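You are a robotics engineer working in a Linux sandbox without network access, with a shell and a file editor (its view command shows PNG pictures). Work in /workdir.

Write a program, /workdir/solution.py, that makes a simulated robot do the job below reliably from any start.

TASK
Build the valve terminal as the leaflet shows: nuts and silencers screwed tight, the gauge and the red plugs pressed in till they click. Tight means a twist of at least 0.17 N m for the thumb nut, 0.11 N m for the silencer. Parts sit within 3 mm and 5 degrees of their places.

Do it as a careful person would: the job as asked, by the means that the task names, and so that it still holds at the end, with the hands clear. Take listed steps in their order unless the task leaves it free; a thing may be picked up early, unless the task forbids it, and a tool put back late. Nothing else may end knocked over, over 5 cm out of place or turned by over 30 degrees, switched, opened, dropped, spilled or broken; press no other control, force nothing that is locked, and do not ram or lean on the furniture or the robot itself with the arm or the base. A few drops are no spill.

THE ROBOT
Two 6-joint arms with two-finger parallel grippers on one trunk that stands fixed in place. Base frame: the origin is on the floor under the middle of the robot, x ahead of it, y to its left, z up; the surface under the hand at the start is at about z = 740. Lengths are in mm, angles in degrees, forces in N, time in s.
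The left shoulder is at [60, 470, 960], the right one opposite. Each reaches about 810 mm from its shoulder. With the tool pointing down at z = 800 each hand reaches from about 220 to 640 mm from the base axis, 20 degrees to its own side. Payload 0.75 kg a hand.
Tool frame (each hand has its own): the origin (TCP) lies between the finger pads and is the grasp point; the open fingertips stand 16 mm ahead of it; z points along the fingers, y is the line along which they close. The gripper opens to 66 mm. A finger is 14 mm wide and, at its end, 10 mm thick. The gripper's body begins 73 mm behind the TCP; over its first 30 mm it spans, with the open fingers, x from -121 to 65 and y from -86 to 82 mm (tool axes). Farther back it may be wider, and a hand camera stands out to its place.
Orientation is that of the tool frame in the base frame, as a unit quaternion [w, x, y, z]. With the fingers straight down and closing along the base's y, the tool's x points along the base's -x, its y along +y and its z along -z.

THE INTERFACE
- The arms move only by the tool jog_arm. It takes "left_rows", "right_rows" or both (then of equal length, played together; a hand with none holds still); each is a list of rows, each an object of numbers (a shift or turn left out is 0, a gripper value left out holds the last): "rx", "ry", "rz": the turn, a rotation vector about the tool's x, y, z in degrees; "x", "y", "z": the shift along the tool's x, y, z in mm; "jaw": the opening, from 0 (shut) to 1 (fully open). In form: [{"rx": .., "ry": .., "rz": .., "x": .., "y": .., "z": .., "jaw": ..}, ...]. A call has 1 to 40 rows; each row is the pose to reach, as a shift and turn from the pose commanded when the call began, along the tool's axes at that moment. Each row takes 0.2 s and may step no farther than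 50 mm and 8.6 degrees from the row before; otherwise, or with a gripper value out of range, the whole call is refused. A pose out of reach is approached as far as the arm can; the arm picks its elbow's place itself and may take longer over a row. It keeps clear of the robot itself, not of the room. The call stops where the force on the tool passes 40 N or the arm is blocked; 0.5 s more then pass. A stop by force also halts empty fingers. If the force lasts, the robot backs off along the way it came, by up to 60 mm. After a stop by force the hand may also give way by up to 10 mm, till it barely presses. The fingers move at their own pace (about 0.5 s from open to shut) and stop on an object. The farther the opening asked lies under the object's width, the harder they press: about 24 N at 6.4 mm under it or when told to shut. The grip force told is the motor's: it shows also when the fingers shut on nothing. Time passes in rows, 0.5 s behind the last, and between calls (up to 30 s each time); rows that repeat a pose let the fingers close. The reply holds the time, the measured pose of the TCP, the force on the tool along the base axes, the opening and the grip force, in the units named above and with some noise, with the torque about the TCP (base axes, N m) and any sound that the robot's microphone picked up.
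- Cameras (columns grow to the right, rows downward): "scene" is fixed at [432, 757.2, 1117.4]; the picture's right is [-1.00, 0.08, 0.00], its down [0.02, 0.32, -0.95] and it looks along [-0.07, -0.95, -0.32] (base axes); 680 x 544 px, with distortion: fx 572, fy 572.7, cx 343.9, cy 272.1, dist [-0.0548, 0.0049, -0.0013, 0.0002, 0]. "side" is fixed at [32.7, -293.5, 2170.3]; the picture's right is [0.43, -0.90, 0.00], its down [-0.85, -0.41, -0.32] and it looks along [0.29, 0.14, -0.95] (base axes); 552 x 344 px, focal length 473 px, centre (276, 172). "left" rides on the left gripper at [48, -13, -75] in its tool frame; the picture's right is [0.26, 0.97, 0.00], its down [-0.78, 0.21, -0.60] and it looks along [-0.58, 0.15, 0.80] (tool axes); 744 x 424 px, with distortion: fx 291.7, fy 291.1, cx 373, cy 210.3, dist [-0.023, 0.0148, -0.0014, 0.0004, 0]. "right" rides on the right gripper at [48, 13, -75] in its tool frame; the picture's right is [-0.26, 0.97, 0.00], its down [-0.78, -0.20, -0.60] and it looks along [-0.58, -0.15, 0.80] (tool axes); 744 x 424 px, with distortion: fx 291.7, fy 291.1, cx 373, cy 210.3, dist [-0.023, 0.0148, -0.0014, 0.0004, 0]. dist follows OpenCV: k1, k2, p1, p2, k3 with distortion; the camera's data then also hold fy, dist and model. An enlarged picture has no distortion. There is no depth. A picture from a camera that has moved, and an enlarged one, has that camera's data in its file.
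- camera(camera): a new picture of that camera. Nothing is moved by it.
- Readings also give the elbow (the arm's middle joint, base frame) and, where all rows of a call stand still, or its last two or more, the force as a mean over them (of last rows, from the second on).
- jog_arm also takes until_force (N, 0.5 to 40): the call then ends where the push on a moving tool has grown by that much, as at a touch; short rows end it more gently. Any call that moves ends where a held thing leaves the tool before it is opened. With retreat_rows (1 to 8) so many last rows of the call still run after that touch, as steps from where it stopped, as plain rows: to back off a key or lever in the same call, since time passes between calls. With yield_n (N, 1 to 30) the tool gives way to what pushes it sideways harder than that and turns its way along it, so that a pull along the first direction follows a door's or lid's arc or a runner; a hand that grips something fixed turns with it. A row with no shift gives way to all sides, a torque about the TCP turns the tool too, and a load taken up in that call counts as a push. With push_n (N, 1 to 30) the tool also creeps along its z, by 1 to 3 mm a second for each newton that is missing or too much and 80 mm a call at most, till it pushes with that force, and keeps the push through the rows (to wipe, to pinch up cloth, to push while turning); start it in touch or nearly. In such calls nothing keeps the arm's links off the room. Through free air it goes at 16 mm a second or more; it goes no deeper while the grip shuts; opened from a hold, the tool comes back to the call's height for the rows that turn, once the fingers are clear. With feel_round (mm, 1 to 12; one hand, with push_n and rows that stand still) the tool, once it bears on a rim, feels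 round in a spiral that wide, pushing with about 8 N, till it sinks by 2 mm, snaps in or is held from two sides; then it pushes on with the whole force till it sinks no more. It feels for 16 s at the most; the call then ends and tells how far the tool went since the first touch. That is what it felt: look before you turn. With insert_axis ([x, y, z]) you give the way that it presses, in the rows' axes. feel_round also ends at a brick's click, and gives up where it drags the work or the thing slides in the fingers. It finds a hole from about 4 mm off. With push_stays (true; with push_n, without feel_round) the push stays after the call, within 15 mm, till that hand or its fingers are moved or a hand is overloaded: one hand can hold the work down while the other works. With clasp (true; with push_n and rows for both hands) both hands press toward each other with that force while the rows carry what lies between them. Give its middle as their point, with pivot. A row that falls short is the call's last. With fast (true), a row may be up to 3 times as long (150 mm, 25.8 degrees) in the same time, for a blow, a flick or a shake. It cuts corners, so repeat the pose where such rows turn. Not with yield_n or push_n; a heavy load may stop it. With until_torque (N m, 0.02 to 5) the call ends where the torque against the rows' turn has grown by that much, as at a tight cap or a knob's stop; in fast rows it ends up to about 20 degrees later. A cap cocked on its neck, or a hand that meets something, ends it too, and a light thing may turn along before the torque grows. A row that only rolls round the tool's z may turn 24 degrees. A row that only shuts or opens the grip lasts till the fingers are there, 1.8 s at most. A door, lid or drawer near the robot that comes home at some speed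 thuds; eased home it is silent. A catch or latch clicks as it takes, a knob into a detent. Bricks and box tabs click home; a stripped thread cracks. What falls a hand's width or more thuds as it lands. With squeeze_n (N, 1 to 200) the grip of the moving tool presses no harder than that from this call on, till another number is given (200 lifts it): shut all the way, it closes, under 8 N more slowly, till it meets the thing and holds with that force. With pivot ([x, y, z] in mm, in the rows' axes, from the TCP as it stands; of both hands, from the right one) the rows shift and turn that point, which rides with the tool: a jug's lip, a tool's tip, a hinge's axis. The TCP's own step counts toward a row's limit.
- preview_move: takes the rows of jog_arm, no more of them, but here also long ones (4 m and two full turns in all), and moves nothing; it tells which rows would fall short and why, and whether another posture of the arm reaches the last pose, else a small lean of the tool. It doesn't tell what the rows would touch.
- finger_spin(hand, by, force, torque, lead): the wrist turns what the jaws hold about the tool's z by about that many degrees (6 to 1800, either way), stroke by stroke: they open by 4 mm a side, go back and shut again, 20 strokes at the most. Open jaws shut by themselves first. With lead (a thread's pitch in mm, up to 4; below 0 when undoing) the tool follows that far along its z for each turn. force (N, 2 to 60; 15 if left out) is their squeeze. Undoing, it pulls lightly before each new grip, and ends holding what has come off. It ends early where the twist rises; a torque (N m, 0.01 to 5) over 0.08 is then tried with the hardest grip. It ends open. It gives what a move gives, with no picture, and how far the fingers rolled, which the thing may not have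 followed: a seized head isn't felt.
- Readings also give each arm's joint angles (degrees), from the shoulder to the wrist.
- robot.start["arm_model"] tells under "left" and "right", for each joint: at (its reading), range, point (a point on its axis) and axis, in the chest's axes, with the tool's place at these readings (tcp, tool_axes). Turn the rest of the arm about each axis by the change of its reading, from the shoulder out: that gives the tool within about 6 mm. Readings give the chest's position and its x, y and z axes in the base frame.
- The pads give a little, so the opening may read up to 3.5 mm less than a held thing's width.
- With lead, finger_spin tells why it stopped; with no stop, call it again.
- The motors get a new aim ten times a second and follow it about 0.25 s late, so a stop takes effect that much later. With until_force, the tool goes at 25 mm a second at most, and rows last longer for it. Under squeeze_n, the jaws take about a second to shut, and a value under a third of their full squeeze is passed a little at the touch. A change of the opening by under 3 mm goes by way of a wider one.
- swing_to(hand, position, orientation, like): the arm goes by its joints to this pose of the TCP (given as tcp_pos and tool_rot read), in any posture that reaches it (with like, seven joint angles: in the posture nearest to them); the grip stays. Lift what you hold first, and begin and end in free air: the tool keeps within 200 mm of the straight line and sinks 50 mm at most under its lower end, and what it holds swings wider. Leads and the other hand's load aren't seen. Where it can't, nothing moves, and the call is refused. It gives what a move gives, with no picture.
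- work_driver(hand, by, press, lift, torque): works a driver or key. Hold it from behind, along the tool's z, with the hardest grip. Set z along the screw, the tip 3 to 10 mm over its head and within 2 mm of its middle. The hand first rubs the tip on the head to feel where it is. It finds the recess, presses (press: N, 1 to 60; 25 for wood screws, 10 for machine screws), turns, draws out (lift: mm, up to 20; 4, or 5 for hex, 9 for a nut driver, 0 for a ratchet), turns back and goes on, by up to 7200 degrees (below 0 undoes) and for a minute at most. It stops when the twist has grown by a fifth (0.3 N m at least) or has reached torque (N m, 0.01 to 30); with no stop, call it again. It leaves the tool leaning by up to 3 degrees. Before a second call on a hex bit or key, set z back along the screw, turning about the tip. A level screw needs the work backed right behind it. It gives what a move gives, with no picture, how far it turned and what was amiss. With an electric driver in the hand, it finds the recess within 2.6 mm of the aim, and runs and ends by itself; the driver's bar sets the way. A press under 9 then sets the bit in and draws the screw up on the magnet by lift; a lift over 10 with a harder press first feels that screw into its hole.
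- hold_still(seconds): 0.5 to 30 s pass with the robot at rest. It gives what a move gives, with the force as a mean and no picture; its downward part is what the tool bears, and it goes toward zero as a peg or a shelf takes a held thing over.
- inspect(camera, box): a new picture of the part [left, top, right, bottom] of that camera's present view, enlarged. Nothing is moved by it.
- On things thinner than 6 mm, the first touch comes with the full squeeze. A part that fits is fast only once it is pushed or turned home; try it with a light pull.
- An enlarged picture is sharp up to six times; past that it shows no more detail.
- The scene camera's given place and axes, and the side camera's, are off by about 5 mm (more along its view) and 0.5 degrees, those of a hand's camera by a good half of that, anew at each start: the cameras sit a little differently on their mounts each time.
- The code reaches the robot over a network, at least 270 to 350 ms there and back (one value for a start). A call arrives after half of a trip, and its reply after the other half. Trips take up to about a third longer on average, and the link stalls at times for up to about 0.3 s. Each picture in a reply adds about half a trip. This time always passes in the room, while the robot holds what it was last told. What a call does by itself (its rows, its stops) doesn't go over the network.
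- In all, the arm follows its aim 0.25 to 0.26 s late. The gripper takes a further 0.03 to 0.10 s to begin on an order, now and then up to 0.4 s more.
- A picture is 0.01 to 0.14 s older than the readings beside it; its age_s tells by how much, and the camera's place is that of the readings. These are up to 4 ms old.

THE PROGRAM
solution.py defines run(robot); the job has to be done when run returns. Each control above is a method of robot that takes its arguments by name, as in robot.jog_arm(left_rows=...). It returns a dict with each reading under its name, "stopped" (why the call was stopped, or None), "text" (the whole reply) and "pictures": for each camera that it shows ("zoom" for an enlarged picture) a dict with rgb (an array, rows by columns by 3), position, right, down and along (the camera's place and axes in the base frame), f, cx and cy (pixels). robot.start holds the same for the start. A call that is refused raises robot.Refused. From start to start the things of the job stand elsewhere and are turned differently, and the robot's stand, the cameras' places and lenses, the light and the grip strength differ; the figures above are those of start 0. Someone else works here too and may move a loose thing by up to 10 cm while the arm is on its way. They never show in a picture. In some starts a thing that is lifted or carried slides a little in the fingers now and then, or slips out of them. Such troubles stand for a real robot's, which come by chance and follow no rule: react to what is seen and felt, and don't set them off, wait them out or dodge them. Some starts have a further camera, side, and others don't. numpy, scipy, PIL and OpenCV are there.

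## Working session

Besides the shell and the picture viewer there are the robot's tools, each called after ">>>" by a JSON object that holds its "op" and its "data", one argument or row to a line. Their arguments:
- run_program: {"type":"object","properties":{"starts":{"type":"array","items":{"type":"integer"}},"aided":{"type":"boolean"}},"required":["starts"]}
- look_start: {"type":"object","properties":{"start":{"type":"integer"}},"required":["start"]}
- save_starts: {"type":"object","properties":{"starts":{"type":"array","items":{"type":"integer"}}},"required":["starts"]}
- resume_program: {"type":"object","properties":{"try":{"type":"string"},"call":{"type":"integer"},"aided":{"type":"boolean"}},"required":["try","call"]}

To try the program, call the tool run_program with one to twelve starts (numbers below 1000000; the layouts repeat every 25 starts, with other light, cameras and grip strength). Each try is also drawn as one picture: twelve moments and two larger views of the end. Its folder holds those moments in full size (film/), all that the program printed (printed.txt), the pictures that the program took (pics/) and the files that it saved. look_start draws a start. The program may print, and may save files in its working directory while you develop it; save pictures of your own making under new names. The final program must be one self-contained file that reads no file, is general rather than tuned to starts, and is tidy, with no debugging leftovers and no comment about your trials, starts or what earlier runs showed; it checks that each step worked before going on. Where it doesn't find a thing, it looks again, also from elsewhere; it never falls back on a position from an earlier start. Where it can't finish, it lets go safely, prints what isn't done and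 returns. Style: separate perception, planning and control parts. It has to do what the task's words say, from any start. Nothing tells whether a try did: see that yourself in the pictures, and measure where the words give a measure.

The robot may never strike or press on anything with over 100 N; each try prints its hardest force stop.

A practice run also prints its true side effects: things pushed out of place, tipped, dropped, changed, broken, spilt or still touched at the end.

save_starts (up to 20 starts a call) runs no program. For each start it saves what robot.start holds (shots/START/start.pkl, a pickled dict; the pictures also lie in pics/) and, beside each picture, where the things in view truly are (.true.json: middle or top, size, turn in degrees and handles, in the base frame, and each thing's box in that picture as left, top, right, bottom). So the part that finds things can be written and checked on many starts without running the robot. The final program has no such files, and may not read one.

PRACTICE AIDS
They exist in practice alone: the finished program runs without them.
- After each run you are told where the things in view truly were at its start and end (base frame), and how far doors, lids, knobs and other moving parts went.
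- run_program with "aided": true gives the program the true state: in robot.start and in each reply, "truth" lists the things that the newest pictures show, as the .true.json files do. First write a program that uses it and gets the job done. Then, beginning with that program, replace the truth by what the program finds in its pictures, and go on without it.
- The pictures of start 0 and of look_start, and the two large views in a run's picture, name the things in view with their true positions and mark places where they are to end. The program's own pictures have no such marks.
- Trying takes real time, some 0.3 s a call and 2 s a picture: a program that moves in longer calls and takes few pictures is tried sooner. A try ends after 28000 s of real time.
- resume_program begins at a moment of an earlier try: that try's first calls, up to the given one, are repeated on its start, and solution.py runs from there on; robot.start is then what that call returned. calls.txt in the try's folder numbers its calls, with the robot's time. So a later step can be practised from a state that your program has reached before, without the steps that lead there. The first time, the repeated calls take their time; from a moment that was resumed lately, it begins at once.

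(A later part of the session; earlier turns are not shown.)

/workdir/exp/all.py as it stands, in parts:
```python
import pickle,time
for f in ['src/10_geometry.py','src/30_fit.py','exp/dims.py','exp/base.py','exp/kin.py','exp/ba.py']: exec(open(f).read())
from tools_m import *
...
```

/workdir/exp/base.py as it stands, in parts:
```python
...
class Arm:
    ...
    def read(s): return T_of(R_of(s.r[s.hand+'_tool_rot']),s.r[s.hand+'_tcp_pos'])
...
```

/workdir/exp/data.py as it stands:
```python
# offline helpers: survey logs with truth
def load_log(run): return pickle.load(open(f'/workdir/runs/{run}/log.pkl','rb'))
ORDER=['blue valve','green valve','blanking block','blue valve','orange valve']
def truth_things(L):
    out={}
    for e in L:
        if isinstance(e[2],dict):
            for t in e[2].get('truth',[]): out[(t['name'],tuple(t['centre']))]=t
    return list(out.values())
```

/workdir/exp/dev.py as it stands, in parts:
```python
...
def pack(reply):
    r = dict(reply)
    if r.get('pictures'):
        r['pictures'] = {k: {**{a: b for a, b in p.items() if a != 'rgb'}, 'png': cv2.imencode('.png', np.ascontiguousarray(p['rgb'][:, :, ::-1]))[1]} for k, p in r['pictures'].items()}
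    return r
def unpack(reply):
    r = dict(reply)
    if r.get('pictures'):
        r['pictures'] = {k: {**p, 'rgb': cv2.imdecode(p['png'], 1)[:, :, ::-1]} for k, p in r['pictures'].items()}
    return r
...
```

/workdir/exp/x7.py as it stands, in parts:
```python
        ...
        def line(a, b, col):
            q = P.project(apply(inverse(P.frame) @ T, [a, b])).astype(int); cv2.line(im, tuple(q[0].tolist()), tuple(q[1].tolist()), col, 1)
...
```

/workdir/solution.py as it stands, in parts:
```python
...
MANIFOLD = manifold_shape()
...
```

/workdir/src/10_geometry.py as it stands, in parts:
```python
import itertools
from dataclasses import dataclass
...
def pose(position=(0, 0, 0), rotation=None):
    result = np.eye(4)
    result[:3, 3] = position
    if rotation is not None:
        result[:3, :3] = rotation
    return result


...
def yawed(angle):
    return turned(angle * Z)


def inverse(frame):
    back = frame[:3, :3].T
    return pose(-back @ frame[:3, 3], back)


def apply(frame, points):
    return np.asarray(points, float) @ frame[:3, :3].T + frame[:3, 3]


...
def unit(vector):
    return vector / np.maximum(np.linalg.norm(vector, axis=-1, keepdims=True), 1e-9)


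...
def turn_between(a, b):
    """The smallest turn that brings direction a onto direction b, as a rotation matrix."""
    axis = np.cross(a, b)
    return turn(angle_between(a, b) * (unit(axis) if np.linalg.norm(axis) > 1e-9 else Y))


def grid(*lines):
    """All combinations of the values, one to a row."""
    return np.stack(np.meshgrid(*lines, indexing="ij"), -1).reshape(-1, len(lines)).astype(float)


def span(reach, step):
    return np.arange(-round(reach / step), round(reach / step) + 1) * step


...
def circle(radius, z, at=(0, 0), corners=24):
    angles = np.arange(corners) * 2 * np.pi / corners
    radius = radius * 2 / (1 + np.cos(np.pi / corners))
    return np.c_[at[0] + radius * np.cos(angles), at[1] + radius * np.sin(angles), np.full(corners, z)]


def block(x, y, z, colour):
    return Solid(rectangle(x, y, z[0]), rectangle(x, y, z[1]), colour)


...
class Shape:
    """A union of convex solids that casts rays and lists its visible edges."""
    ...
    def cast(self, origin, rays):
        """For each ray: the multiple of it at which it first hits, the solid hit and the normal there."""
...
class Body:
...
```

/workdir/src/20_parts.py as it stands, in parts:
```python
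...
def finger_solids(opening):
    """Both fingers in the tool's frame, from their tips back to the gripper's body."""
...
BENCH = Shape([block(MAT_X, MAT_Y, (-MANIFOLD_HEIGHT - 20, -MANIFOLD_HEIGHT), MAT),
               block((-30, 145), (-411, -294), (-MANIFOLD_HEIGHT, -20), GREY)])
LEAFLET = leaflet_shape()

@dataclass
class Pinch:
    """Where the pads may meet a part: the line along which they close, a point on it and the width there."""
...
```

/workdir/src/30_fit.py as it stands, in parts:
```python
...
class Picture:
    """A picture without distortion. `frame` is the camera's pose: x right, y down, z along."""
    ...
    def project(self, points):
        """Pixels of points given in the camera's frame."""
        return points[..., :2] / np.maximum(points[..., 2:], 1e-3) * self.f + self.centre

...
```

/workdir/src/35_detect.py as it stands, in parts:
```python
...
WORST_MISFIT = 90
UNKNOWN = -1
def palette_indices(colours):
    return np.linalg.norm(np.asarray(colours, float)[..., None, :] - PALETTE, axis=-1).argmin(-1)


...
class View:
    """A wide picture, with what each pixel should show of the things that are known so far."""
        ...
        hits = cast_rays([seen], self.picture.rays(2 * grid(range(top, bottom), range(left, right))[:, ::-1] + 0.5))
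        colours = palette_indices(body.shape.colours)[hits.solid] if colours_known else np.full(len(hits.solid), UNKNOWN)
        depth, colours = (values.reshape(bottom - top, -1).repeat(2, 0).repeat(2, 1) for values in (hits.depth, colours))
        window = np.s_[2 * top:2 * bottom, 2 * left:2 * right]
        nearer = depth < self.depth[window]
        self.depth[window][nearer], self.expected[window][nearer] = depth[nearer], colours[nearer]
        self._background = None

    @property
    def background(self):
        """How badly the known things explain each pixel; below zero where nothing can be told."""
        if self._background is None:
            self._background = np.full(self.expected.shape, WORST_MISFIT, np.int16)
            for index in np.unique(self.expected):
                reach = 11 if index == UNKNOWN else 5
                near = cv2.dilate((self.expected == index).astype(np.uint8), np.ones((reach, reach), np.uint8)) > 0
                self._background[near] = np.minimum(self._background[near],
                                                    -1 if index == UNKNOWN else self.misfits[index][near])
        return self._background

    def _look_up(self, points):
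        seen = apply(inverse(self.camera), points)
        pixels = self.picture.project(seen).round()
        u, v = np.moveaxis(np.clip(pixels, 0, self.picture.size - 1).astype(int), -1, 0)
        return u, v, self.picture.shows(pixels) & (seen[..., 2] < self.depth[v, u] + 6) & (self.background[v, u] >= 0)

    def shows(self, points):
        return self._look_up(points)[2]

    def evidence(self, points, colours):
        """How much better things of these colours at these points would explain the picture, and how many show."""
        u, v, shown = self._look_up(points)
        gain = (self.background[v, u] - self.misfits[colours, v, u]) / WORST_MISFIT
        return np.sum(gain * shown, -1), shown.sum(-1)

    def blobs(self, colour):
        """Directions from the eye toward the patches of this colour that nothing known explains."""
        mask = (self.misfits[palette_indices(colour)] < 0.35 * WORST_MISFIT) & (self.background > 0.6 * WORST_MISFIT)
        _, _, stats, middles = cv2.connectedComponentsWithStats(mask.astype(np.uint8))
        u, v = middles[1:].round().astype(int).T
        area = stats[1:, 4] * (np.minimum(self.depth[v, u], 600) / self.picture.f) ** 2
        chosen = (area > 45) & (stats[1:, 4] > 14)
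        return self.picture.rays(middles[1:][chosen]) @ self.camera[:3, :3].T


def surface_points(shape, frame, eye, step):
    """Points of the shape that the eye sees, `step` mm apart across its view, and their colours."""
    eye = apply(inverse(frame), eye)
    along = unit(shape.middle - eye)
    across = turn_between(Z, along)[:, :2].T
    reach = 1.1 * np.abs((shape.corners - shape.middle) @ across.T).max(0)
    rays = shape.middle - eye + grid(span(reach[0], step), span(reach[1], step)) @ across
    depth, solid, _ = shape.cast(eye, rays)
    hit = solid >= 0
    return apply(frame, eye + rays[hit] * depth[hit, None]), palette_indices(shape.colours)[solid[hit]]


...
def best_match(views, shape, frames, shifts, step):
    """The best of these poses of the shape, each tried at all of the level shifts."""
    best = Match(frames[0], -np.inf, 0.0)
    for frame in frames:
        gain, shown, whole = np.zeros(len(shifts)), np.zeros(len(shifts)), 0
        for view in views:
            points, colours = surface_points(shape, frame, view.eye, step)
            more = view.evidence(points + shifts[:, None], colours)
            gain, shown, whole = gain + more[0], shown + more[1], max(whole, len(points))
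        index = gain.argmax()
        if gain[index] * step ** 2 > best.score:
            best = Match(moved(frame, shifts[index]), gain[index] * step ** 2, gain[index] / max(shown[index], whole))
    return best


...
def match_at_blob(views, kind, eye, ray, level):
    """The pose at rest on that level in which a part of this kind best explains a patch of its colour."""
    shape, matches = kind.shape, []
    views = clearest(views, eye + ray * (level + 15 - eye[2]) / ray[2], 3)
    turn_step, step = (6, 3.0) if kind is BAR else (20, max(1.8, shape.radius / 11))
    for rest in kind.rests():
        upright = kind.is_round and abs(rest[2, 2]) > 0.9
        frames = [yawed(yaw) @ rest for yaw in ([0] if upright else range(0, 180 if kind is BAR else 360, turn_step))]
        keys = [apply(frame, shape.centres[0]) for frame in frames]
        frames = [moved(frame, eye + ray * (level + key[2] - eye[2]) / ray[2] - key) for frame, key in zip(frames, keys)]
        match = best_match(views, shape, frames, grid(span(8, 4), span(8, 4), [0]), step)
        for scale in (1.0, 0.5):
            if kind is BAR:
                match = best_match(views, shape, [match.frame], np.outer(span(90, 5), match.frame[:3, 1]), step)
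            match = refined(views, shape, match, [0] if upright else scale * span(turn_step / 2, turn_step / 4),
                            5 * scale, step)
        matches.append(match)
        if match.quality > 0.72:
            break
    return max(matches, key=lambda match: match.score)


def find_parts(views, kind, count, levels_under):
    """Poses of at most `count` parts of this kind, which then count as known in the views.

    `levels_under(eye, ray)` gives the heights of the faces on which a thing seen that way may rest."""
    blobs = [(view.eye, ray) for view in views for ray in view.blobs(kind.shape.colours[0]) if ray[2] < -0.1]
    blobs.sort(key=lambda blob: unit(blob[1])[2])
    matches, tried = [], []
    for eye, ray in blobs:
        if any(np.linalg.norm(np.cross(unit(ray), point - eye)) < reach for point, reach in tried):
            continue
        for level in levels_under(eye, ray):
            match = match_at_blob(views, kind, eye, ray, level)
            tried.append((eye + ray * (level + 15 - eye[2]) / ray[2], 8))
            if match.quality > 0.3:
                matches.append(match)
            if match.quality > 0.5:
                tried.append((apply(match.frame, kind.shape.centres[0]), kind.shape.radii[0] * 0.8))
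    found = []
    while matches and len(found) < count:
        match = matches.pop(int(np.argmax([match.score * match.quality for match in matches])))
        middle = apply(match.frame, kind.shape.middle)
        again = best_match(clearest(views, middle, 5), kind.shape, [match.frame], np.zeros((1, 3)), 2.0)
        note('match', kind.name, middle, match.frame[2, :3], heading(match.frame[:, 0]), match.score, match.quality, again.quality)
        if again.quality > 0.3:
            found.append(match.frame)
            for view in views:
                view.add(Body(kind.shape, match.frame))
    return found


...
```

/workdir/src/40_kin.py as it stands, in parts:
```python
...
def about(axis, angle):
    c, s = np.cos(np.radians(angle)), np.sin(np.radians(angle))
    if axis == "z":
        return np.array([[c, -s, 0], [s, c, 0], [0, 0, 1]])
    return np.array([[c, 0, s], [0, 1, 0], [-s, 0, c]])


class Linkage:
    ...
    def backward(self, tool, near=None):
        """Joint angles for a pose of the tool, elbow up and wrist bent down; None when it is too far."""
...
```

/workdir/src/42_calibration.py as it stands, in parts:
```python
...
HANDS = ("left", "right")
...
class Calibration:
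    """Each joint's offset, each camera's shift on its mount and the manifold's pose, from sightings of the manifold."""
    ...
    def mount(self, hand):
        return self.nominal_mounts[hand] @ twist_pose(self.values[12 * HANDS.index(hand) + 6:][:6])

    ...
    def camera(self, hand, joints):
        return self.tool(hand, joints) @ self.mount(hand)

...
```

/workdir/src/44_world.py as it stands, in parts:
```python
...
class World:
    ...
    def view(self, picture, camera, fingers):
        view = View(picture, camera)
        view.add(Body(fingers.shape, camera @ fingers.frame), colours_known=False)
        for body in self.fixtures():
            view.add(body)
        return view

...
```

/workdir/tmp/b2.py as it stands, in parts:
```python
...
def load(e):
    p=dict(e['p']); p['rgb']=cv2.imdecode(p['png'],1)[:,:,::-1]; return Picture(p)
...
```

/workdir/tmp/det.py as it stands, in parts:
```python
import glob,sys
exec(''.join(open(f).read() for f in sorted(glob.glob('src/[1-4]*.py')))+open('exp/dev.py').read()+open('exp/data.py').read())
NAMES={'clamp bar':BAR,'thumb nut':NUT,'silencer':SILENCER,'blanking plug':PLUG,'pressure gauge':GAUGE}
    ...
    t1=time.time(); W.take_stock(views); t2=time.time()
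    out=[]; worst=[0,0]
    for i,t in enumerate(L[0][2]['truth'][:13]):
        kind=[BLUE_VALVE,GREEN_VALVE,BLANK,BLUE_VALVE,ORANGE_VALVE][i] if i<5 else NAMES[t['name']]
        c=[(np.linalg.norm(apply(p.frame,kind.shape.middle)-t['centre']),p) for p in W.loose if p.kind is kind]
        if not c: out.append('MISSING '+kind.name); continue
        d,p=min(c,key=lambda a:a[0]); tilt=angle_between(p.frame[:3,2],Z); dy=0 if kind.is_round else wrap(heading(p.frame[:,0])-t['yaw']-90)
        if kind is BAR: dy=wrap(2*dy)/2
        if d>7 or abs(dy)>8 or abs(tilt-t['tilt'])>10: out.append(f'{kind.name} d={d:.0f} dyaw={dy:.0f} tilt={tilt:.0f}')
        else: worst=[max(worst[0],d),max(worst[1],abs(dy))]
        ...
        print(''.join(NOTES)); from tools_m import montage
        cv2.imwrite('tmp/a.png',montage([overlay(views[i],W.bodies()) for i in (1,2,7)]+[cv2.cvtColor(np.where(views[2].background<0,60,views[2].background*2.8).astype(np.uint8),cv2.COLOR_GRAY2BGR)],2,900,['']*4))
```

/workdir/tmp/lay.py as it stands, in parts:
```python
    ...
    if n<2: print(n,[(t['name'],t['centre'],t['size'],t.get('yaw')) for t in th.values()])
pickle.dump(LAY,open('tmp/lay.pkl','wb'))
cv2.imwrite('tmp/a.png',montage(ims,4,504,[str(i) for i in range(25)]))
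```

```bash
cd /workdir && ./py - <<'E'
import re
s=open('src/35_detect.py').read()
a=s.index("    @property\n    def background"); b=s.index("    def blobs")
s=s[:a]+'''    @property
    def background(self):
        """How badly the known things explain each pixel; below zero where nothing can be told."""
        if self._background is None:
            self._background = np.full(self.expected.shape, WORST_MISFIT, np.int16)
            for index in np.unique(self.expected):
                reach = 11 if index == UNKNOWN else 5
                near = cv2.dilate((self.expected == index).astype(np.uint8), np.ones((reach, reach), np.uint8)) > 0
                self._background[near] = np.minimum(self._background[near],
                                                    -1 if index == UNKNOWN else self.misfits[index][near])
            self._background[[0, -1]] = self._background[:, [0, -1]] = -1
        return self._background

    def _look_up(self, points, shifts):
        """The pixel of each point at each shift, as a flat index, and whether it shows."""
        rotation, picture = self.camera[:3, :3], self.picture
        x, y, z = (((points - self.eye) @ rotation).T[:, None].astype(np.float32)
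                   + (shifts @ rotation).T[..., None].astype(np.float32))
        scale = np.float32(picture.f) / np.maximum(z, 1)
        u, v = (np.clip(values * scale + np.float32(centre + 0.5), 0, size - 1).astype(np.int32)
                for values, centre, size in zip((x, y), picture.centre, picture.size))
        pixel = v * picture.size[0] + u
        return pixel, (z < self.depth.take(pixel) + 6) & (self.background.take(pixel) >= 0)

    def shows(self, points):
        return self._look_up(points, np.zeros((1, 3)))[1][0]

    def evidence(self, points, colours, shifts):
        """For each shift: how much better points of these colours would explain the picture, and how many show."""
        pixel, shown = self._look_up(points, shifts)
        gain = self.background.take(pixel) - self.misfits.take(pixel + colours * self.depth.size)
        return np.sum(gain * shown, -1) / WORST_MISFIT, shown.sum(-1)

'''+s[b:]
a=s.index("def surface_points"); b=s.index("@dataclass\nclass Match")
s=s[:a]+'''@functools.cache
def surface_points(shape, direction, step):
    """Points of the shape that show along a direction, `step` mm apart across it, and their colours."""
    along = unit(np.array(direction))
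    across = turn_between(Z, along)[:, :2].T
    reach = 1.1 * np.abs((shape.corners - shape.middle) @ across.T).max(0)
    rays = 400 * along + grid(span(reach[0], step), span(reach[1], step)) @ across
    eye = shape.middle - 400 * along
    depth, solid, _ = shape.cast(eye, rays)
    hit = solid >= 0
    return eye + rays[hit] * depth[hit, None], palette_indices(shape.colours)[solid[hit]]


'''+s[b:]
s=s.replace('''            points, colours = surface_points(shape, frame, view.eye, step)
            more = view.evidence(points + shifts[:, None], colours)
''','''            direction = np.round(5 * unit(shape.middle - (view.eye - frame[:3, 3]) @ frame[:3, :3]))
            points, colours = surface_points(shape, tuple(direction), step)
            more = view.evidence(apply(frame, points), colours, shifts)
''')
s=s.replace('''        if match.quality > 0.72:
            break''','''        if match.quality > (0.72 if kind.is_round else 0.5):
            break''')
s=s.replace('''    for eye, ray in blobs:
        if any(''','''    for eye, ray in blobs:
        if sum(match.quality > 0.55 for match in matches) >= 2 * count:
            break
        if any(''')
open('src/35_detect.py','w').write(s)
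s=open('src/10_geometry.py').read()
s=s.replace("import itertools","import functools\nimport itertools")
open('src/10_geometry.py','w').write(s)
s=open('src/20_parts.py').read()
s=s.replace("block((-30, 145), (-411, -294)","block((-32, 142), (-407, -289)")
open('src/20_parts.py','w').write(s)
E
./py -m cProfile -o tmp/prof.out tmp/det.py 017_start27 | cut -c1-200 && ./py -c "
import pstats; pstats.Stats('tmp/prof.out').sort_stats('tottime').print_stats(8)" | cut -c1-150
```

```text
017_start27 minsup 0.83 t 3 12 worst [2.8 3.5] leaf [5. 5.] 0 q [0.56 0.6  0.6 ] []
[0 0] leaflet [795.75 -38.17 740.32] 1.16 0.75
[0 0] match blue valve [535.36  72.71 762.16] [0. 0. 1.] -147.5 3777.65 0.61 0.6
[0 0] match blue valve [475.84 287.82 762.16] [0. 0. 1.] 117.5 2786.24 0.6 0.6
[0 0] match green valve [504.34 143.61 762.16] [0. 0. 1.] 90.0 3393.06 0.59 0.56
[0 0] match orange valve [337.91 223.89 762.16] [0. 0. 1.] -72.5 1423.93 0.77 0.74
[0 0] match clamp bar [640.61  60.06 744.51] [0. 0. 1.] 174.75 8009.2 0.83 0.85
[0 0] match blanking block [657.49 217.74 756.19] [0. 0. 1.] 115.0 5030.25 0.81 0.81
[0 0] match gauge [ 335.51 -322.45  756.91] [0. 0. 1.] 0.0 967.91 0.77 0.8
[0 0] match silencer [ 639.16 -184.87  761.99] [0. 0. 1.] 0.0 1405.81 0.84 0.8
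[0 0] match silencer [558.09 -92.26 761.99] [0. 0. 1.] 0.0 1064.34 0.85 0.84
[0 0] match red plug [ 456.79 -461.4   745.51] [1. 0. 0.] 80.0 662.69 0.86 0.83
[0 0] match red plug [ 510.48 -481.07  752.99] [0. 0. 1.] 0.0 477.14 0.78 0.75
[0 0] match thumb nut [ 544.73 -193.8   748.66] [0. 0. 1.] 0.0 1403.28 0.81 0.8
[0 0] match thumb nut [506.59 -47.01 748.66] [0. 0. 1.] 0.0 1417.1 0.8 0.8

Mon Dec 21 12:49:50 2026    tmp/prof.out

         1991040 function calls (1974737 primitive calls) in 22.748 seconds

   Ordered by: internal time
   List reduced from 2668 to 8 due to restriction <8>

   ncalls  tottime  percall  cumtime  percall filename:lineno(function)
     1499    3.909    0.003    6.189    0.004 <string>:173(cast)
    10630    2.845    0.000    5.267    0.000 <string>:662(_look_up)
    50304    1.665    0.000    1.665    0.000 {method 'reduce' of 'numpy.ufunc' objects}
     1532    0.947    0.001    0.947    0.001 {built-in method numpy._core._multiarray_umath.c_einsum}
    41463    0.937    0.000    0.937    0.000 {method 'take' of 'numpy.ndarray' objects}
    20794    0.621    0.000    1.222    0.000 <string>:649(background)
    31890    0.556    0.000    1.304    0.000 <string>:668(<genexpr>)
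```

```bash
cd /workdir && export OMP_NUM_THREADS=1 OPENBLAS_NUM_THREADS=1; (./py tmp/det.py $(cd runs; ls -d 017_start*) > tmp/d1.txt 2>&1 &) ; ./py tmp/det.py $(cd runs; ls -d 019_start*) > tmp/d2.txt 2>&1; sleep 75; cat tmp/d1.txt tmp/d2.txt | cut -c1-250
```

```text
017_start25 minsup 0 t 3 16 worst [6.2 6.5] leaf [ 3. -5.] 0 q [0.42 0.61 0.62] ['orange valve d=8 dyaw=2 tilt=0']
017_start26 minsup 0.83 t 3 9 worst [6.9 2.5] leaf [2. 8.] -2 q [0.53 0.56 0.57] ['thumb nut d=245 dyaw=0 tilt=0']
017_start27 minsup 0.83 t 4 11 worst [2.8 3.5] leaf [5. 5.] 0 q [0.56 0.6  0.6 ] []
017_start28 minsup 0.82 t 4 18 worst [4.3 4.5] leaf [6. 1.] 2 q [0.59 0.64 0.66] ['thumb nut d=3 dyaw=0 tilt=180', 'red plug d=334 dyaw=0 tilt=0']
017_start29 minsup 0.85 t 4 16 worst [3.5 2. ] leaf [6. 5.] 3 q [0.48 0.51 0.58] []
017_start30 minsup 0.85 t 3 12 worst [6.4 2.5] leaf [11. 12.] -4 q [0.39 0.6  0.63] ['blue valve d=8 dyaw=-2 tilt=154', 'thumb nut d=4 dyaw=0 tilt=180', 'thumb nut d=6 dyaw=0 tilt=90', 'red plug d=180 dyaw=0 tilt=0']
017_start31 minsup 0.81 t 4 13 worst [6.8 0. ] leaf [1. 3.] -1 q [0.24 0.35 0.44] ['blue valve d=10 dyaw=4 tilt=0', 'green valve d=9 dyaw=-1 tilt=0', 'blanking block d=558 dyaw=-16 tilt=90', 'blue valve d=9 dyaw=2 tilt=0', 'orange valve d=7 dyaw=1 ti
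017_start32 minsup 0.83 t 5 14 worst [6.8 5. ] leaf [-5. -2.] -1 q [0.56 0.66 0.66] ['thumb nut d=292 dyaw=0 tilt=0', 'silencer d=9 dyaw=0 tilt=0', 'red plug d=10 dyaw=0 tilt=0', 'silencer d=9 dyaw=0 tilt=0', 'red plug d=9 dyaw=0 tilt=0', 'gauge d=10
017_start33 minsup 0.83 t 4 12 worst [6.7 1.5] leaf [6. 1.] -3 q [0.46 0.58 0.6 ] ['clamp bar d=7 dyaw=1 tilt=0', 'thumb nut d=8 dyaw=0 tilt=0']
017_start34 minsup 0.84 t 3 10 worst [2.7 3.5] leaf [ 4. -1.] 2 q [0.48 0.57 0.62] ['thumb nut d=1 dyaw=0 tilt=180']
017_start35 minsup 0 t 3 10 worst [6.6 1. ] leaf [ 6. 12.] 0 q [0.   0.53 0.6 ] ['blue valve d=8 dyaw=-0 tilt=0', 'MISSING green valve', 'blue valve d=7 dyaw=3 tilt=0', 'clamp bar d=7 dyaw=0 tilt=0', 'thumb nut d=13 dyaw=0 tilt=0', 'silencer d=10 dya
017_start36 minsup 0.82 t 3 8 worst [4.5 2. ] leaf [ 2. -5.] -3 q [-0.08  0.43  0.52] ['thumb nut d=5 dyaw=0 tilt=180']
019_start37 minsup 0.84 t 4 15 worst [6.7 1. ] leaf [  7. -14.] 0 q [0.22 0.41 0.45] ['blanking block d=8 dyaw=-0 tilt=0', 'blue valve d=8 dyaw=-0 tilt=0', 'orange valve d=8 dyaw=-6 tilt=0']
019_start38 minsup 0.84 t 3 11 worst [4.7 1.5] leaf [-4.  5.] -2 q [-0.03  0.44  0.64] []
019_start39 minsup 0.86 t 3 14 worst [6.7 1. ] leaf [  5. -14.] -3 q [0.44 0.5  0.64] ['green valve d=10 dyaw=-1 tilt=0', 'orange valve d=8 dyaw=-6 tilt=0', 'thumb nut d=8 dyaw=0 tilt=0', 'red plug d=8 dyaw=0 tilt=0', 'red plug d=7 dyaw=0 tilt=0', 'g
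019_start41 minsup 0.8 t 3 13 worst [5.3 1. ] leaf [-1.  8.] 1 q [0.53 0.56 0.68] []
019_start42 minsup 0 t 4 14 worst [6.8 3. ] leaf [  4. -14.] 1 q [0.35 0.53 0.56] ['blue valve d=8 dyaw=1 tilt=0', 'blanking block d=7 dyaw=-0 tilt=0', 'orange valve d=8 dyaw=-3 tilt=0', 'clamp bar d=10 dyaw=-2 tilt=0', 'thumb nut d=8 dyaw=0 tilt=0',
019_start44 minsup 0 t 4 14 worst [6.1 2.5] leaf [-1. -7.] 2 q [-0.02  0.31  0.41] ['orange valve d=15 dyaw=2 tilt=90']
019_start45 minsup 0.84 t 3 9 worst [4.2 1.5] leaf [8. 0.] -4 q [0.62 0.62 0.67] []
019_start48 minsup 0.84 t 5 15 worst [6.9 2. ] leaf [-4. -1.] 2 q [0.49 0.54 0.56] ['thumb nut d=8 dyaw=0 tilt=0', 'silencer d=7 dyaw=0 tilt=0', 'red plug d=7 dyaw=0 tilt=0', 'thumb nut d=9 dyaw=0 tilt=0', 'silencer d=8 dyaw=0 tilt=0', 'red plug d=8 
```

```bash
cd /workdir && ./py - <<'E'
s=open('tmp/det.py').read()
s=s.replace("    out=[]; worst=[0,0]\n","""    out=[]; worst=[0,0]
    TR=L[0][2]['truth'][:13]; KD=[[BLUE_VALVE,GREEN_VALVE,BLANK,BLUE_VALVE,ORANGE_VALVE][i] if i<5 else NAMES[t['name']] for i,t in enumerate(TR)]
    pairs=np.array([(complex(*apply(p.frame,k.shape.middle)[:2]),complex(*t['centre'][:2])) for t,k in zip(TR,KD) for p in W.loose if p.kind is k]); pairs=pairs[abs(pairs[:,0]-pairs[:,1])<20]
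    m=pairs.mean(0); r=np.sum((pairs[:,1]-m[1])*np.conj(pairs[:,0]-m[0])); A=pose([m[1].real,m[1].imag,0])@yawed(np.angle(r,True))@pose([-m[0].real,-m[0].imag,0])
""")
s=s.replace("np.linalg.norm(apply(p.frame,kind.shape.middle)-t['centre'])","np.linalg.norm(apply(A@p.frame,kind.shape.middle)-t['centre'])")
s=s.replace("out.append(f'{kind.name} d={d:.0f} dyaw={dy:.0f} tilt={tilt:.0f}')","out.append(f'{kind.name} {t[\"centre\"][:2]} d={d:.0f} dyaw={dy:.0f} tilt={tilt:.0f} seen={sum(v.shows(np.array([t[\"centre\"]])+[0,0,25])[0] for v in views)}')")
open('tmp/det.py','w').write(s)
s=open('src/35_detect.py').read()
s=s.replace("    return max(matches, key=lambda match: match.score)\n","    return max(matches, key=lambda match: match.score * (1.2 if match is matches[0] else 1))\n")
open('src/35_detect.py','w').write(s)
E
cat > tmp/detall.sh <<'E'
cd /workdir; export OMP_NUM_THREADS=1 OPENBLAS_NUM_THREADS=1
R=($(cd runs; ls -d ${@:-017_start* 019_start*})); n=$((${#R[@]}/2))
./py tmp/det.py ${R[@]:0:$n} > tmp/d1.txt 2>&1 &
./py tmp/det.py ${R[@]:$n} > tmp/d2.txt 2>&1; wait; cat tmp/d1.txt tmp/d2.txt | cut -c1-330
E
bash tmp/detall.sh
```

```text
017_start25 minsup 0 t 3 12 worst [5.1 6.5] leaf [ 3. -5.] 0 q [0.42 0.61 0.62] []
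017_start26 minsup 0.83 t 3 8 worst [2.3 2.5] leaf [2. 8.] -2 q [0.53 0.56 0.57] ['thumb nut [302.0, -99.0] d=248 dyaw=0 tilt=0 seen=0']
017_start27 minsup 0.83 t 3 10 worst [1.7 3.5] leaf [5. 5.] 0 q [0.56 0.6  0.6 ] []
017_start28 minsup 0.82 t 3 16 worst [2.7 4.5] leaf [6. 1.] 2 q [0.59 0.64 0.66] ['red plug [323.0, -80.0] d=335 dyaw=0 tilt=0 seen=0']
017_start29 minsup 0.85 t 3 14 worst [1.8 2. ] leaf [6. 5.] 3 q [0.48 0.51 0.58] []
017_start30 minsup 0.85 t 4 11 worst [4.4 2.5] leaf [11. 12.] -4 q [0.39 0.49 0.61] ['blue valve [331.0, 195.0] d=6 dyaw=-2 tilt=154 seen=1', 'red plug [385.0, -339.0] d=183 dyaw=0 tilt=0 seen=0']
017_start31 minsup 0.81 t 4 11 worst [2.3 3.5] leaf [1. 3.] -1 q [0.24 0.53 0.57] []
017_start32 minsup 0.83 t 4 13 worst [2.7 5. ] leaf [-5. -2.] -1 q [0.56 0.66 0.66] ['thumb nut [317.0, 37.0] d=295 dyaw=0 tilt=0 seen=0']
017_start33 minsup 0.83 t 3 12 worst [2.9 1.5] leaf [6. 1.] -3 q [0.46 0.58 0.6 ] []
017_start34 minsup 0.84 t 4 11 worst [2.4 3.5] leaf [ 4. -1.] 2 q [0.48 0.57 0.62] []
017_start35 minsup 0 t 3 11 worst [3. 3.] leaf [ 6. 12.] 0 q [0.   0.53 0.6 ] ['MISSING green valve', 'red plug [360.0, -257.0] d=8 dyaw=0 tilt=90 seen=1', 'red plug [354.0, -360.0] d=102 dyaw=0 tilt=90 seen=0']
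017_start36 minsup 0.82 t 3 9 worst [3.4 2. ] leaf [ 2. -5.] -3 q [-0.09  0.42  0.52] []
019_start37 minsup 0.84 t 3 14 worst [2.1 6. ] leaf [  7. -14.] 0 q [0.22 0.41 0.45] []
019_start38 minsup 0.84 t 3 10 worst [3.2 1.5] leaf [-4.  5.] -2 q [-0.03  0.44  0.64] []
019_start39 minsup 0.86 t 3 13 worst [2.9 5.5] leaf [  5. -14.] -3 q [0.44 0.5  0.64] []
019_start41 minsup 0.8 t 4 11 worst [1.7 1. ] leaf [-1.  8.] 1 q [0.53 0.56 0.68] []
019_start42 minsup 0 t 4 13 worst [3.1 3. ] leaf [  4. -14.] 1 q [0.35 0.53 0.56] []
019_start44 minsup 0 t 4 16 worst [1.9 7.5] leaf [-1. -7.] 2 q [-0.02  0.31  0.41] []
019_start45 minsup 0.84 t 3 10 worst [1.2 1.5] leaf [8. 0.] -4 q [0.62 0.62 0.67] []
019_start48 minsup 0.84 t 4 12 worst [1.8 2. ] leaf [-4. -1.] 2 q [0.49 0.54 0.56] []
```

```bash
cd /workdir && ./py tmp/det.py 017_start30 | head -1; ./py - <<'E'
import pickle,numpy as np
L=pickle.load(open('tmp/lay.pkl','rb'))
P=np.array([t['centre'] for k in L for t in L[k][:13]]); print(P.min(0),P.max(0))
import cv2
im=np.full((700,1100,3),255,np.uint8)
for k in L:
    for i,t in enumerate(L[k][:13]):
        x,y=t['centre'][:2]; cv2.circle(im,(int(400-y),int(850-x)),3,(255,0,0) if i<5 else (0,160,200) if i==5 else (0,0,255),-1)
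for x in range(200,900,100): cv2.line(im,(0,850-x),(1100,850-x),(200,200,200)); cv2.putText(im,str(x),(0,850-x),0,.5,(0,0,0))
for y in range(-700,400,100): cv2.line(im,(400-y,0),(400-y,700),(200,200,200)); cv2.putText(im,str(y),(400-y,690),0,.5,(0,0,0))
a=cv2.imread('tmp/a.png'); a=cv2.resize(a,(1100,int(a.shape[0]*1100/a.shape[1])))
cv2.imwrite('tmp/a.png',np.vstack([a,im]))
E
```

```text
017_start30 minsup 0.85 t 4 16 worst [4.4 2.5] leaf [11. 12.] -4 q [0.39 0.49 0.61] ['blue valve [331.0, 195.0] d=6 dyaw=-2 tilt=154 seen=1', 'red plug [385.0, -339.0] d=183 dyaw=0 tilt=0 seen=0']
[ 267. -581.  745.] [737. 288. 763.]Exception ignored on flushing sys.stdout:
BrokenPipeError: [Errno 32] Broken pipe
```

View /workdir/tmp/a.png

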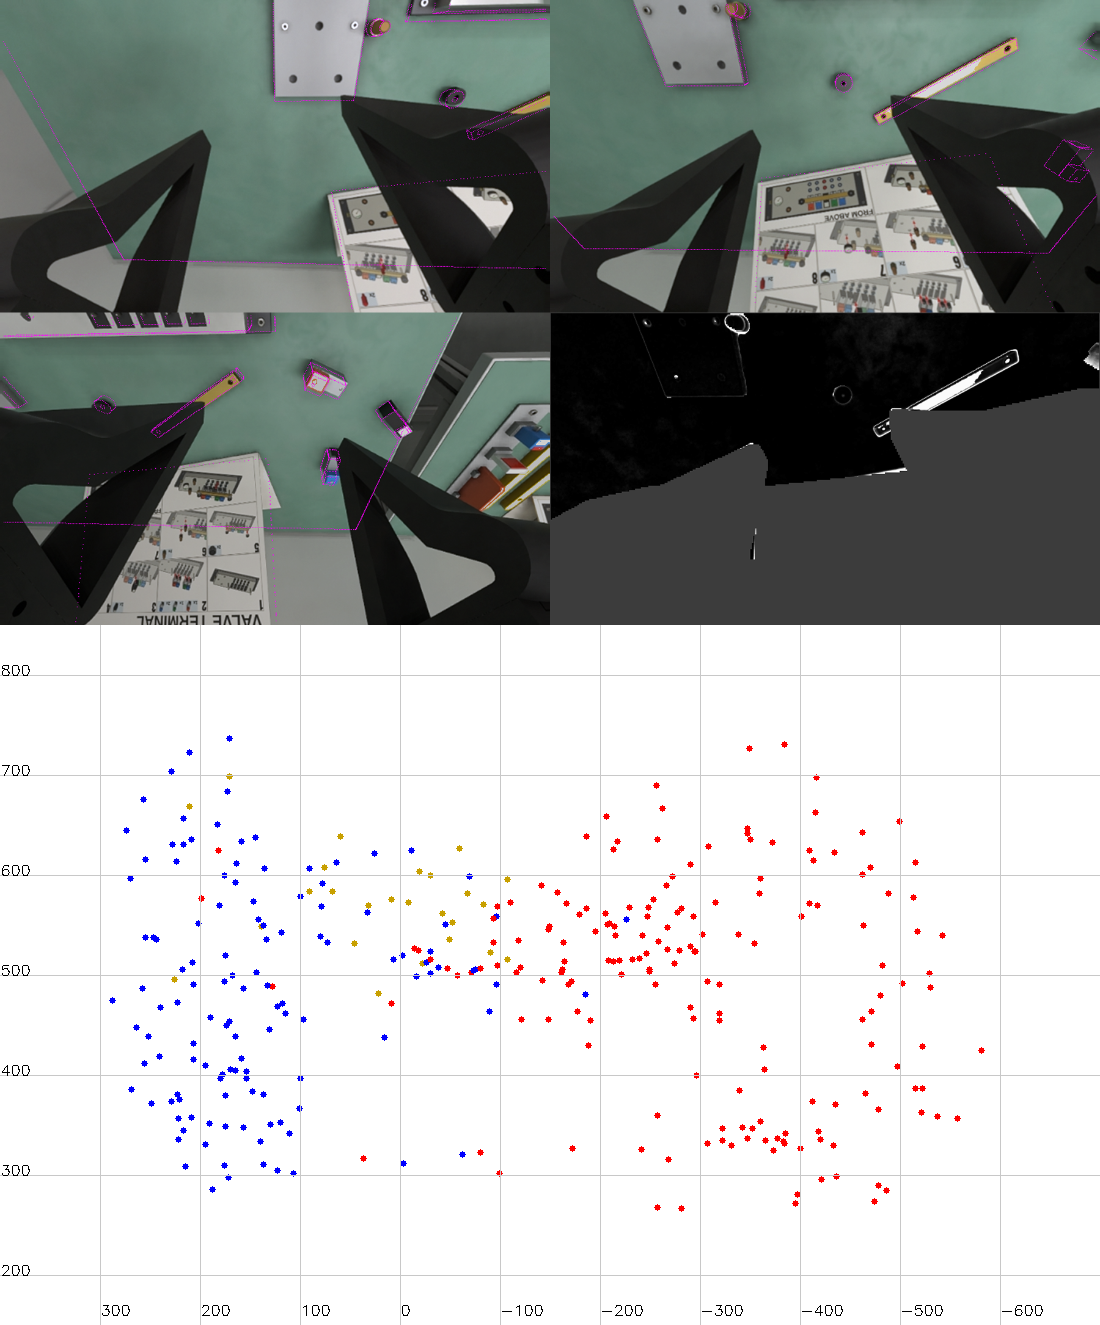

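```bash
cd /workdir && cat > tmp/cov.py <<'E'
import glob,sys
exec(''.join(open(f).read() for f in sorted(glob.glob('src/[1-4]*.py')))+open('exp/dev.py').read()+open('exp/data.py').read())
L=load_log('017_start27'); S=unpack(L[0][2]); C=Calibration(S)
DOWN=np.diag([-1.,1,-1])
def hand_pose(p,yaw=0,tilt=0): return pose(p,about('z',yaw)@about('y',-tilt)@DOWN)
P={h:Picture(S['pictures'][h]) for h in HANDS}; mask={}
for h in HANDS:
    v=View(P[h],np.eye(4)); v.add(Body(Shape(finger_solids(66)),inverse(C.mount(h))),False)
    m=np.isinf(v.depth).astype(np.uint8); m[[0,-1]]=0; m[:,[0,-1]]=0; mask[h]=cv2.distanceTransform(m,cv2.DIST_L2,3)
pts=grid(np.arange(255,770,20),np.arange(-660,350,20),[755])
pts=pts[~((pts[:,0]>650)&(abs(pts[:,1]+100)<100))]
st=pose([397,-62,776]); on=(abs(pts[:,0]-372)<60)&(abs(pts[:,1]+110)<160); pts[on,2]=790
cands=[]
for h in HANDS:
    sg=1 if h=='left' else -1
    for x,y,yaw,tilt in grid(range(250,560,50),range(0,560,75),range(-90,91,30),(-20,-10,0,10,20,30)):
        y=y*sg; T=hand_pose((x,y,1010),yaw,tilt); q=C.linkages[h].backward(T)
        if q is None or q[2]<45 or q[2]>150 or q[4]<20 or q[4]>115 or abs(q[3])>70 or abs(q[5])>150 or abs(q[0])>75 or q[1]<-30: continue
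        cam=T@C.mount(h); seen=apply(inverse(cam),pts); px=P[h].project(seen); u,v=np.clip(px,0,P[h].size-1).astype(int).T
        d=np.linalg.norm(seen,axis=1); el=(cam[2,3]-pts[:,2])/d
        ok=(mask[h][v,u]*d/291>22)&(seen[:,2]>0)&(el>.6)
        ok&=MANIFOLD.cast(apply(inverse(st),cam[:3,3]),(pts-cam[:3,3]))[0]>.99
        cands.append(((h,x,y,yaw,tilt),np.where(ok,np.clip(1.25-d/800,0,.85),0)))
M=np.array([c[1] for c in cands]); print(M.shape,C.linkages['left'].low,C.linkages['left'].high)
def value(miss): return -np.sum(miss**1.3,-1)
for N in (10,12):
    sel=[]
    for it in range(N*6):
        if len(sel)==N: sel.pop(0)
        miss=np.prod(1-M[sel],0) if sel else np.ones(len(pts)); sel.append(int(value(miss*(1-M)).argmax()))
    cnt=(M[sel]>0).sum(0); print(N,np.bincount(cnt),[cands[i][0] for i in sorted(sel)].__repr__().replace('np.float64',''),pts[cnt==0][:,:2].tolist()[:20])
E
./py tmp/cov.py
```

```text
(3460, 1272) [-175. -104.    2. -175. -105. -175.] [175.  70. 178. 175. 126. 175.]
10 [  0  15 173 544 365 158  17] [('left', (350.0), (150.0), (-30.0), (-20.0)), ('left', (350.0), (150.0), (0.0), (-20.0)), ('left', (400.0), (225.0), (-90.0), (-20.0)), ('left', (450.0), (300.0), (-30.0), (-20.0)), ('right', (350.0), (-300.0), (30.0), (-20.0)), ('right', (350.0), (-375.0), (0.0), (-20.0)), ('right', (400.0), (-225.0), (30.0), (-20.0)), ('right', (400.0), (-300.0), (90.0), (-20.0)), ('right', (400.0), (-450.0), (0.0), (-20.0)), ('right', (450.0), (-525.0), (90.0), (-20.0))] []
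12 [  0   1  67 381 565 178  68  12] [('left', (350.0), (150.0), (0.0), (-20.0)), ('left', (400.0), (150.0), (0.0), (-20.0)), ('left', (400.0), (225.0), (-90.0), (-20.0)), ('left', (400.0), (300.0), (-30.0), (-20.0)), ('left', (450.0), (150.0), (-90.0), (10.0)), ('right', (300.0), (-75.0), (0.0), (-20.0)), ('right', (350.0), (-225.0), (30.0), (-20.0)), ('right', (350.0), (-450.0), (0.0), (-20.0)), ('right', (350.0), (-525.0), (90.0), (-20.0)), ('right', (450.0), (-300.0), (0.0), (-20.0)), ('right', (500.0), (-300.0), (-30.0), (-20.0)), ('right', (550.0), (-375.0), (-60.0), (-20.0))] []
```

```bash
cd /workdir && sed -i 's/for N in (10,12)/for N in (7,8,9)/; s/(-20,-10,0,10,20,30)/(-30,-20,-10,0,15)/; s/range(-90,91,30)/range(-60,61,30)/' tmp/cov.py && ./py tmp/cov.py
```

```text
(1906, 1272) [-175. -104.    2. -175. -105. -175.] [175.  70. 178. 175. 126. 175.]
7 [  3 162 745 308  54] [('left', (350.0), (150.0), (0.0), (-20.0)), ('left', (450.0), (225.0), (0.0), (-20.0)), ('right', (250.0), (-0.0), (0.0), (-10.0)), ('right', (350.0), (-525.0), (0.0), (-20.0)), ('right', (400.0), (-300.0), (0.0), (-20.0)), ('right', (450.0), (-225.0), (60.0), (-20.0)), ('right', (500.0), (-375.0), (60.0), (-30.0))] [[355.0, 80.0], [415.0, -160.0], [495.0, 340.0]]
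8 [  1  96 519 464 190   2] [('left', (350.0), (150.0), (0.0), (-20.0)), ('left', (450.0), (300.0), (-30.0), (-20.0)), ('right', (250.0), (-0.0), (0.0), (-10.0)), ('right', (350.0), (-150.0), (60.0), (-20.0)), ('right', (350.0), (-525.0), (0.0), (-20.0)), ('right', (400.0), (-375.0), (60.0), (-20.0)), ('right', (450.0), (-300.0), (0.0), (-20.0)), ('right', (500.0), (-375.0), (60.0), (-20.0))] [[435.0, 40.0]]
9 [  0  57 384 562 236  32   1] [('left', (350.0), (150.0), (0.0), (-20.0)), ('left', (400.0), (150.0), (0.0), (-10.0)), ('left', (450.0), (300.0), (-30.0), (-20.0)), ('right', (250.0), (-0.0), (0.0), (-10.0)), ('right', (350.0), (-525.0), (0.0), (-20.0)), ('right', (400.0), (-225.0), (60.0), (-10.0)), ('right', (400.0), (-300.0), (0.0), (-20.0)), ('right', (400.0), (-375.0), (60.0), (-20.0)), ('right', (500.0), (-375.0), (60.0), (-20.0))] []
```

```bash
cd /workdir && cat > tmp/beam.py <<'E'
import glob,sys
exec(''.join(open(f).read() for f in sorted(glob.glob('src/[1-4]*.py')))+open('exp/dev.py').read()+open('exp/data.py').read())
S=pickle.load(open('shots/0/start.pkl','rb'))
P=Picture(S['pictures']['scene']); Q=Picture(S['pictures']['side'])
a=cv2.resize(np.clip(P.rgb[:,:,::-1].astype(float)*1.8,0,255).astype(np.uint8),None,fx=1.3,fy=1.3); b=cv2.resize(Q.rgb[:,:,::-1],None,fx=1.6,fy=1.6)
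for pic,im,sc in ((P,a,1.3),(Q,b,1.6)):
    for x in (100,150,200):
        pts=grid([x],np.arange(-700,500,20),[833])
        for p in pic.project(apply(inverse(pic.frame),pts)): cv2.circle(im,tuple(int(v) for v in p*sc),1,(0,0,255),-1)
cv2.imwrite('tmp/a.png',np.vstack([a[:,:883],b[:,:883]]))
E
./py tmp/beam.py
```

```text
(no output)
```

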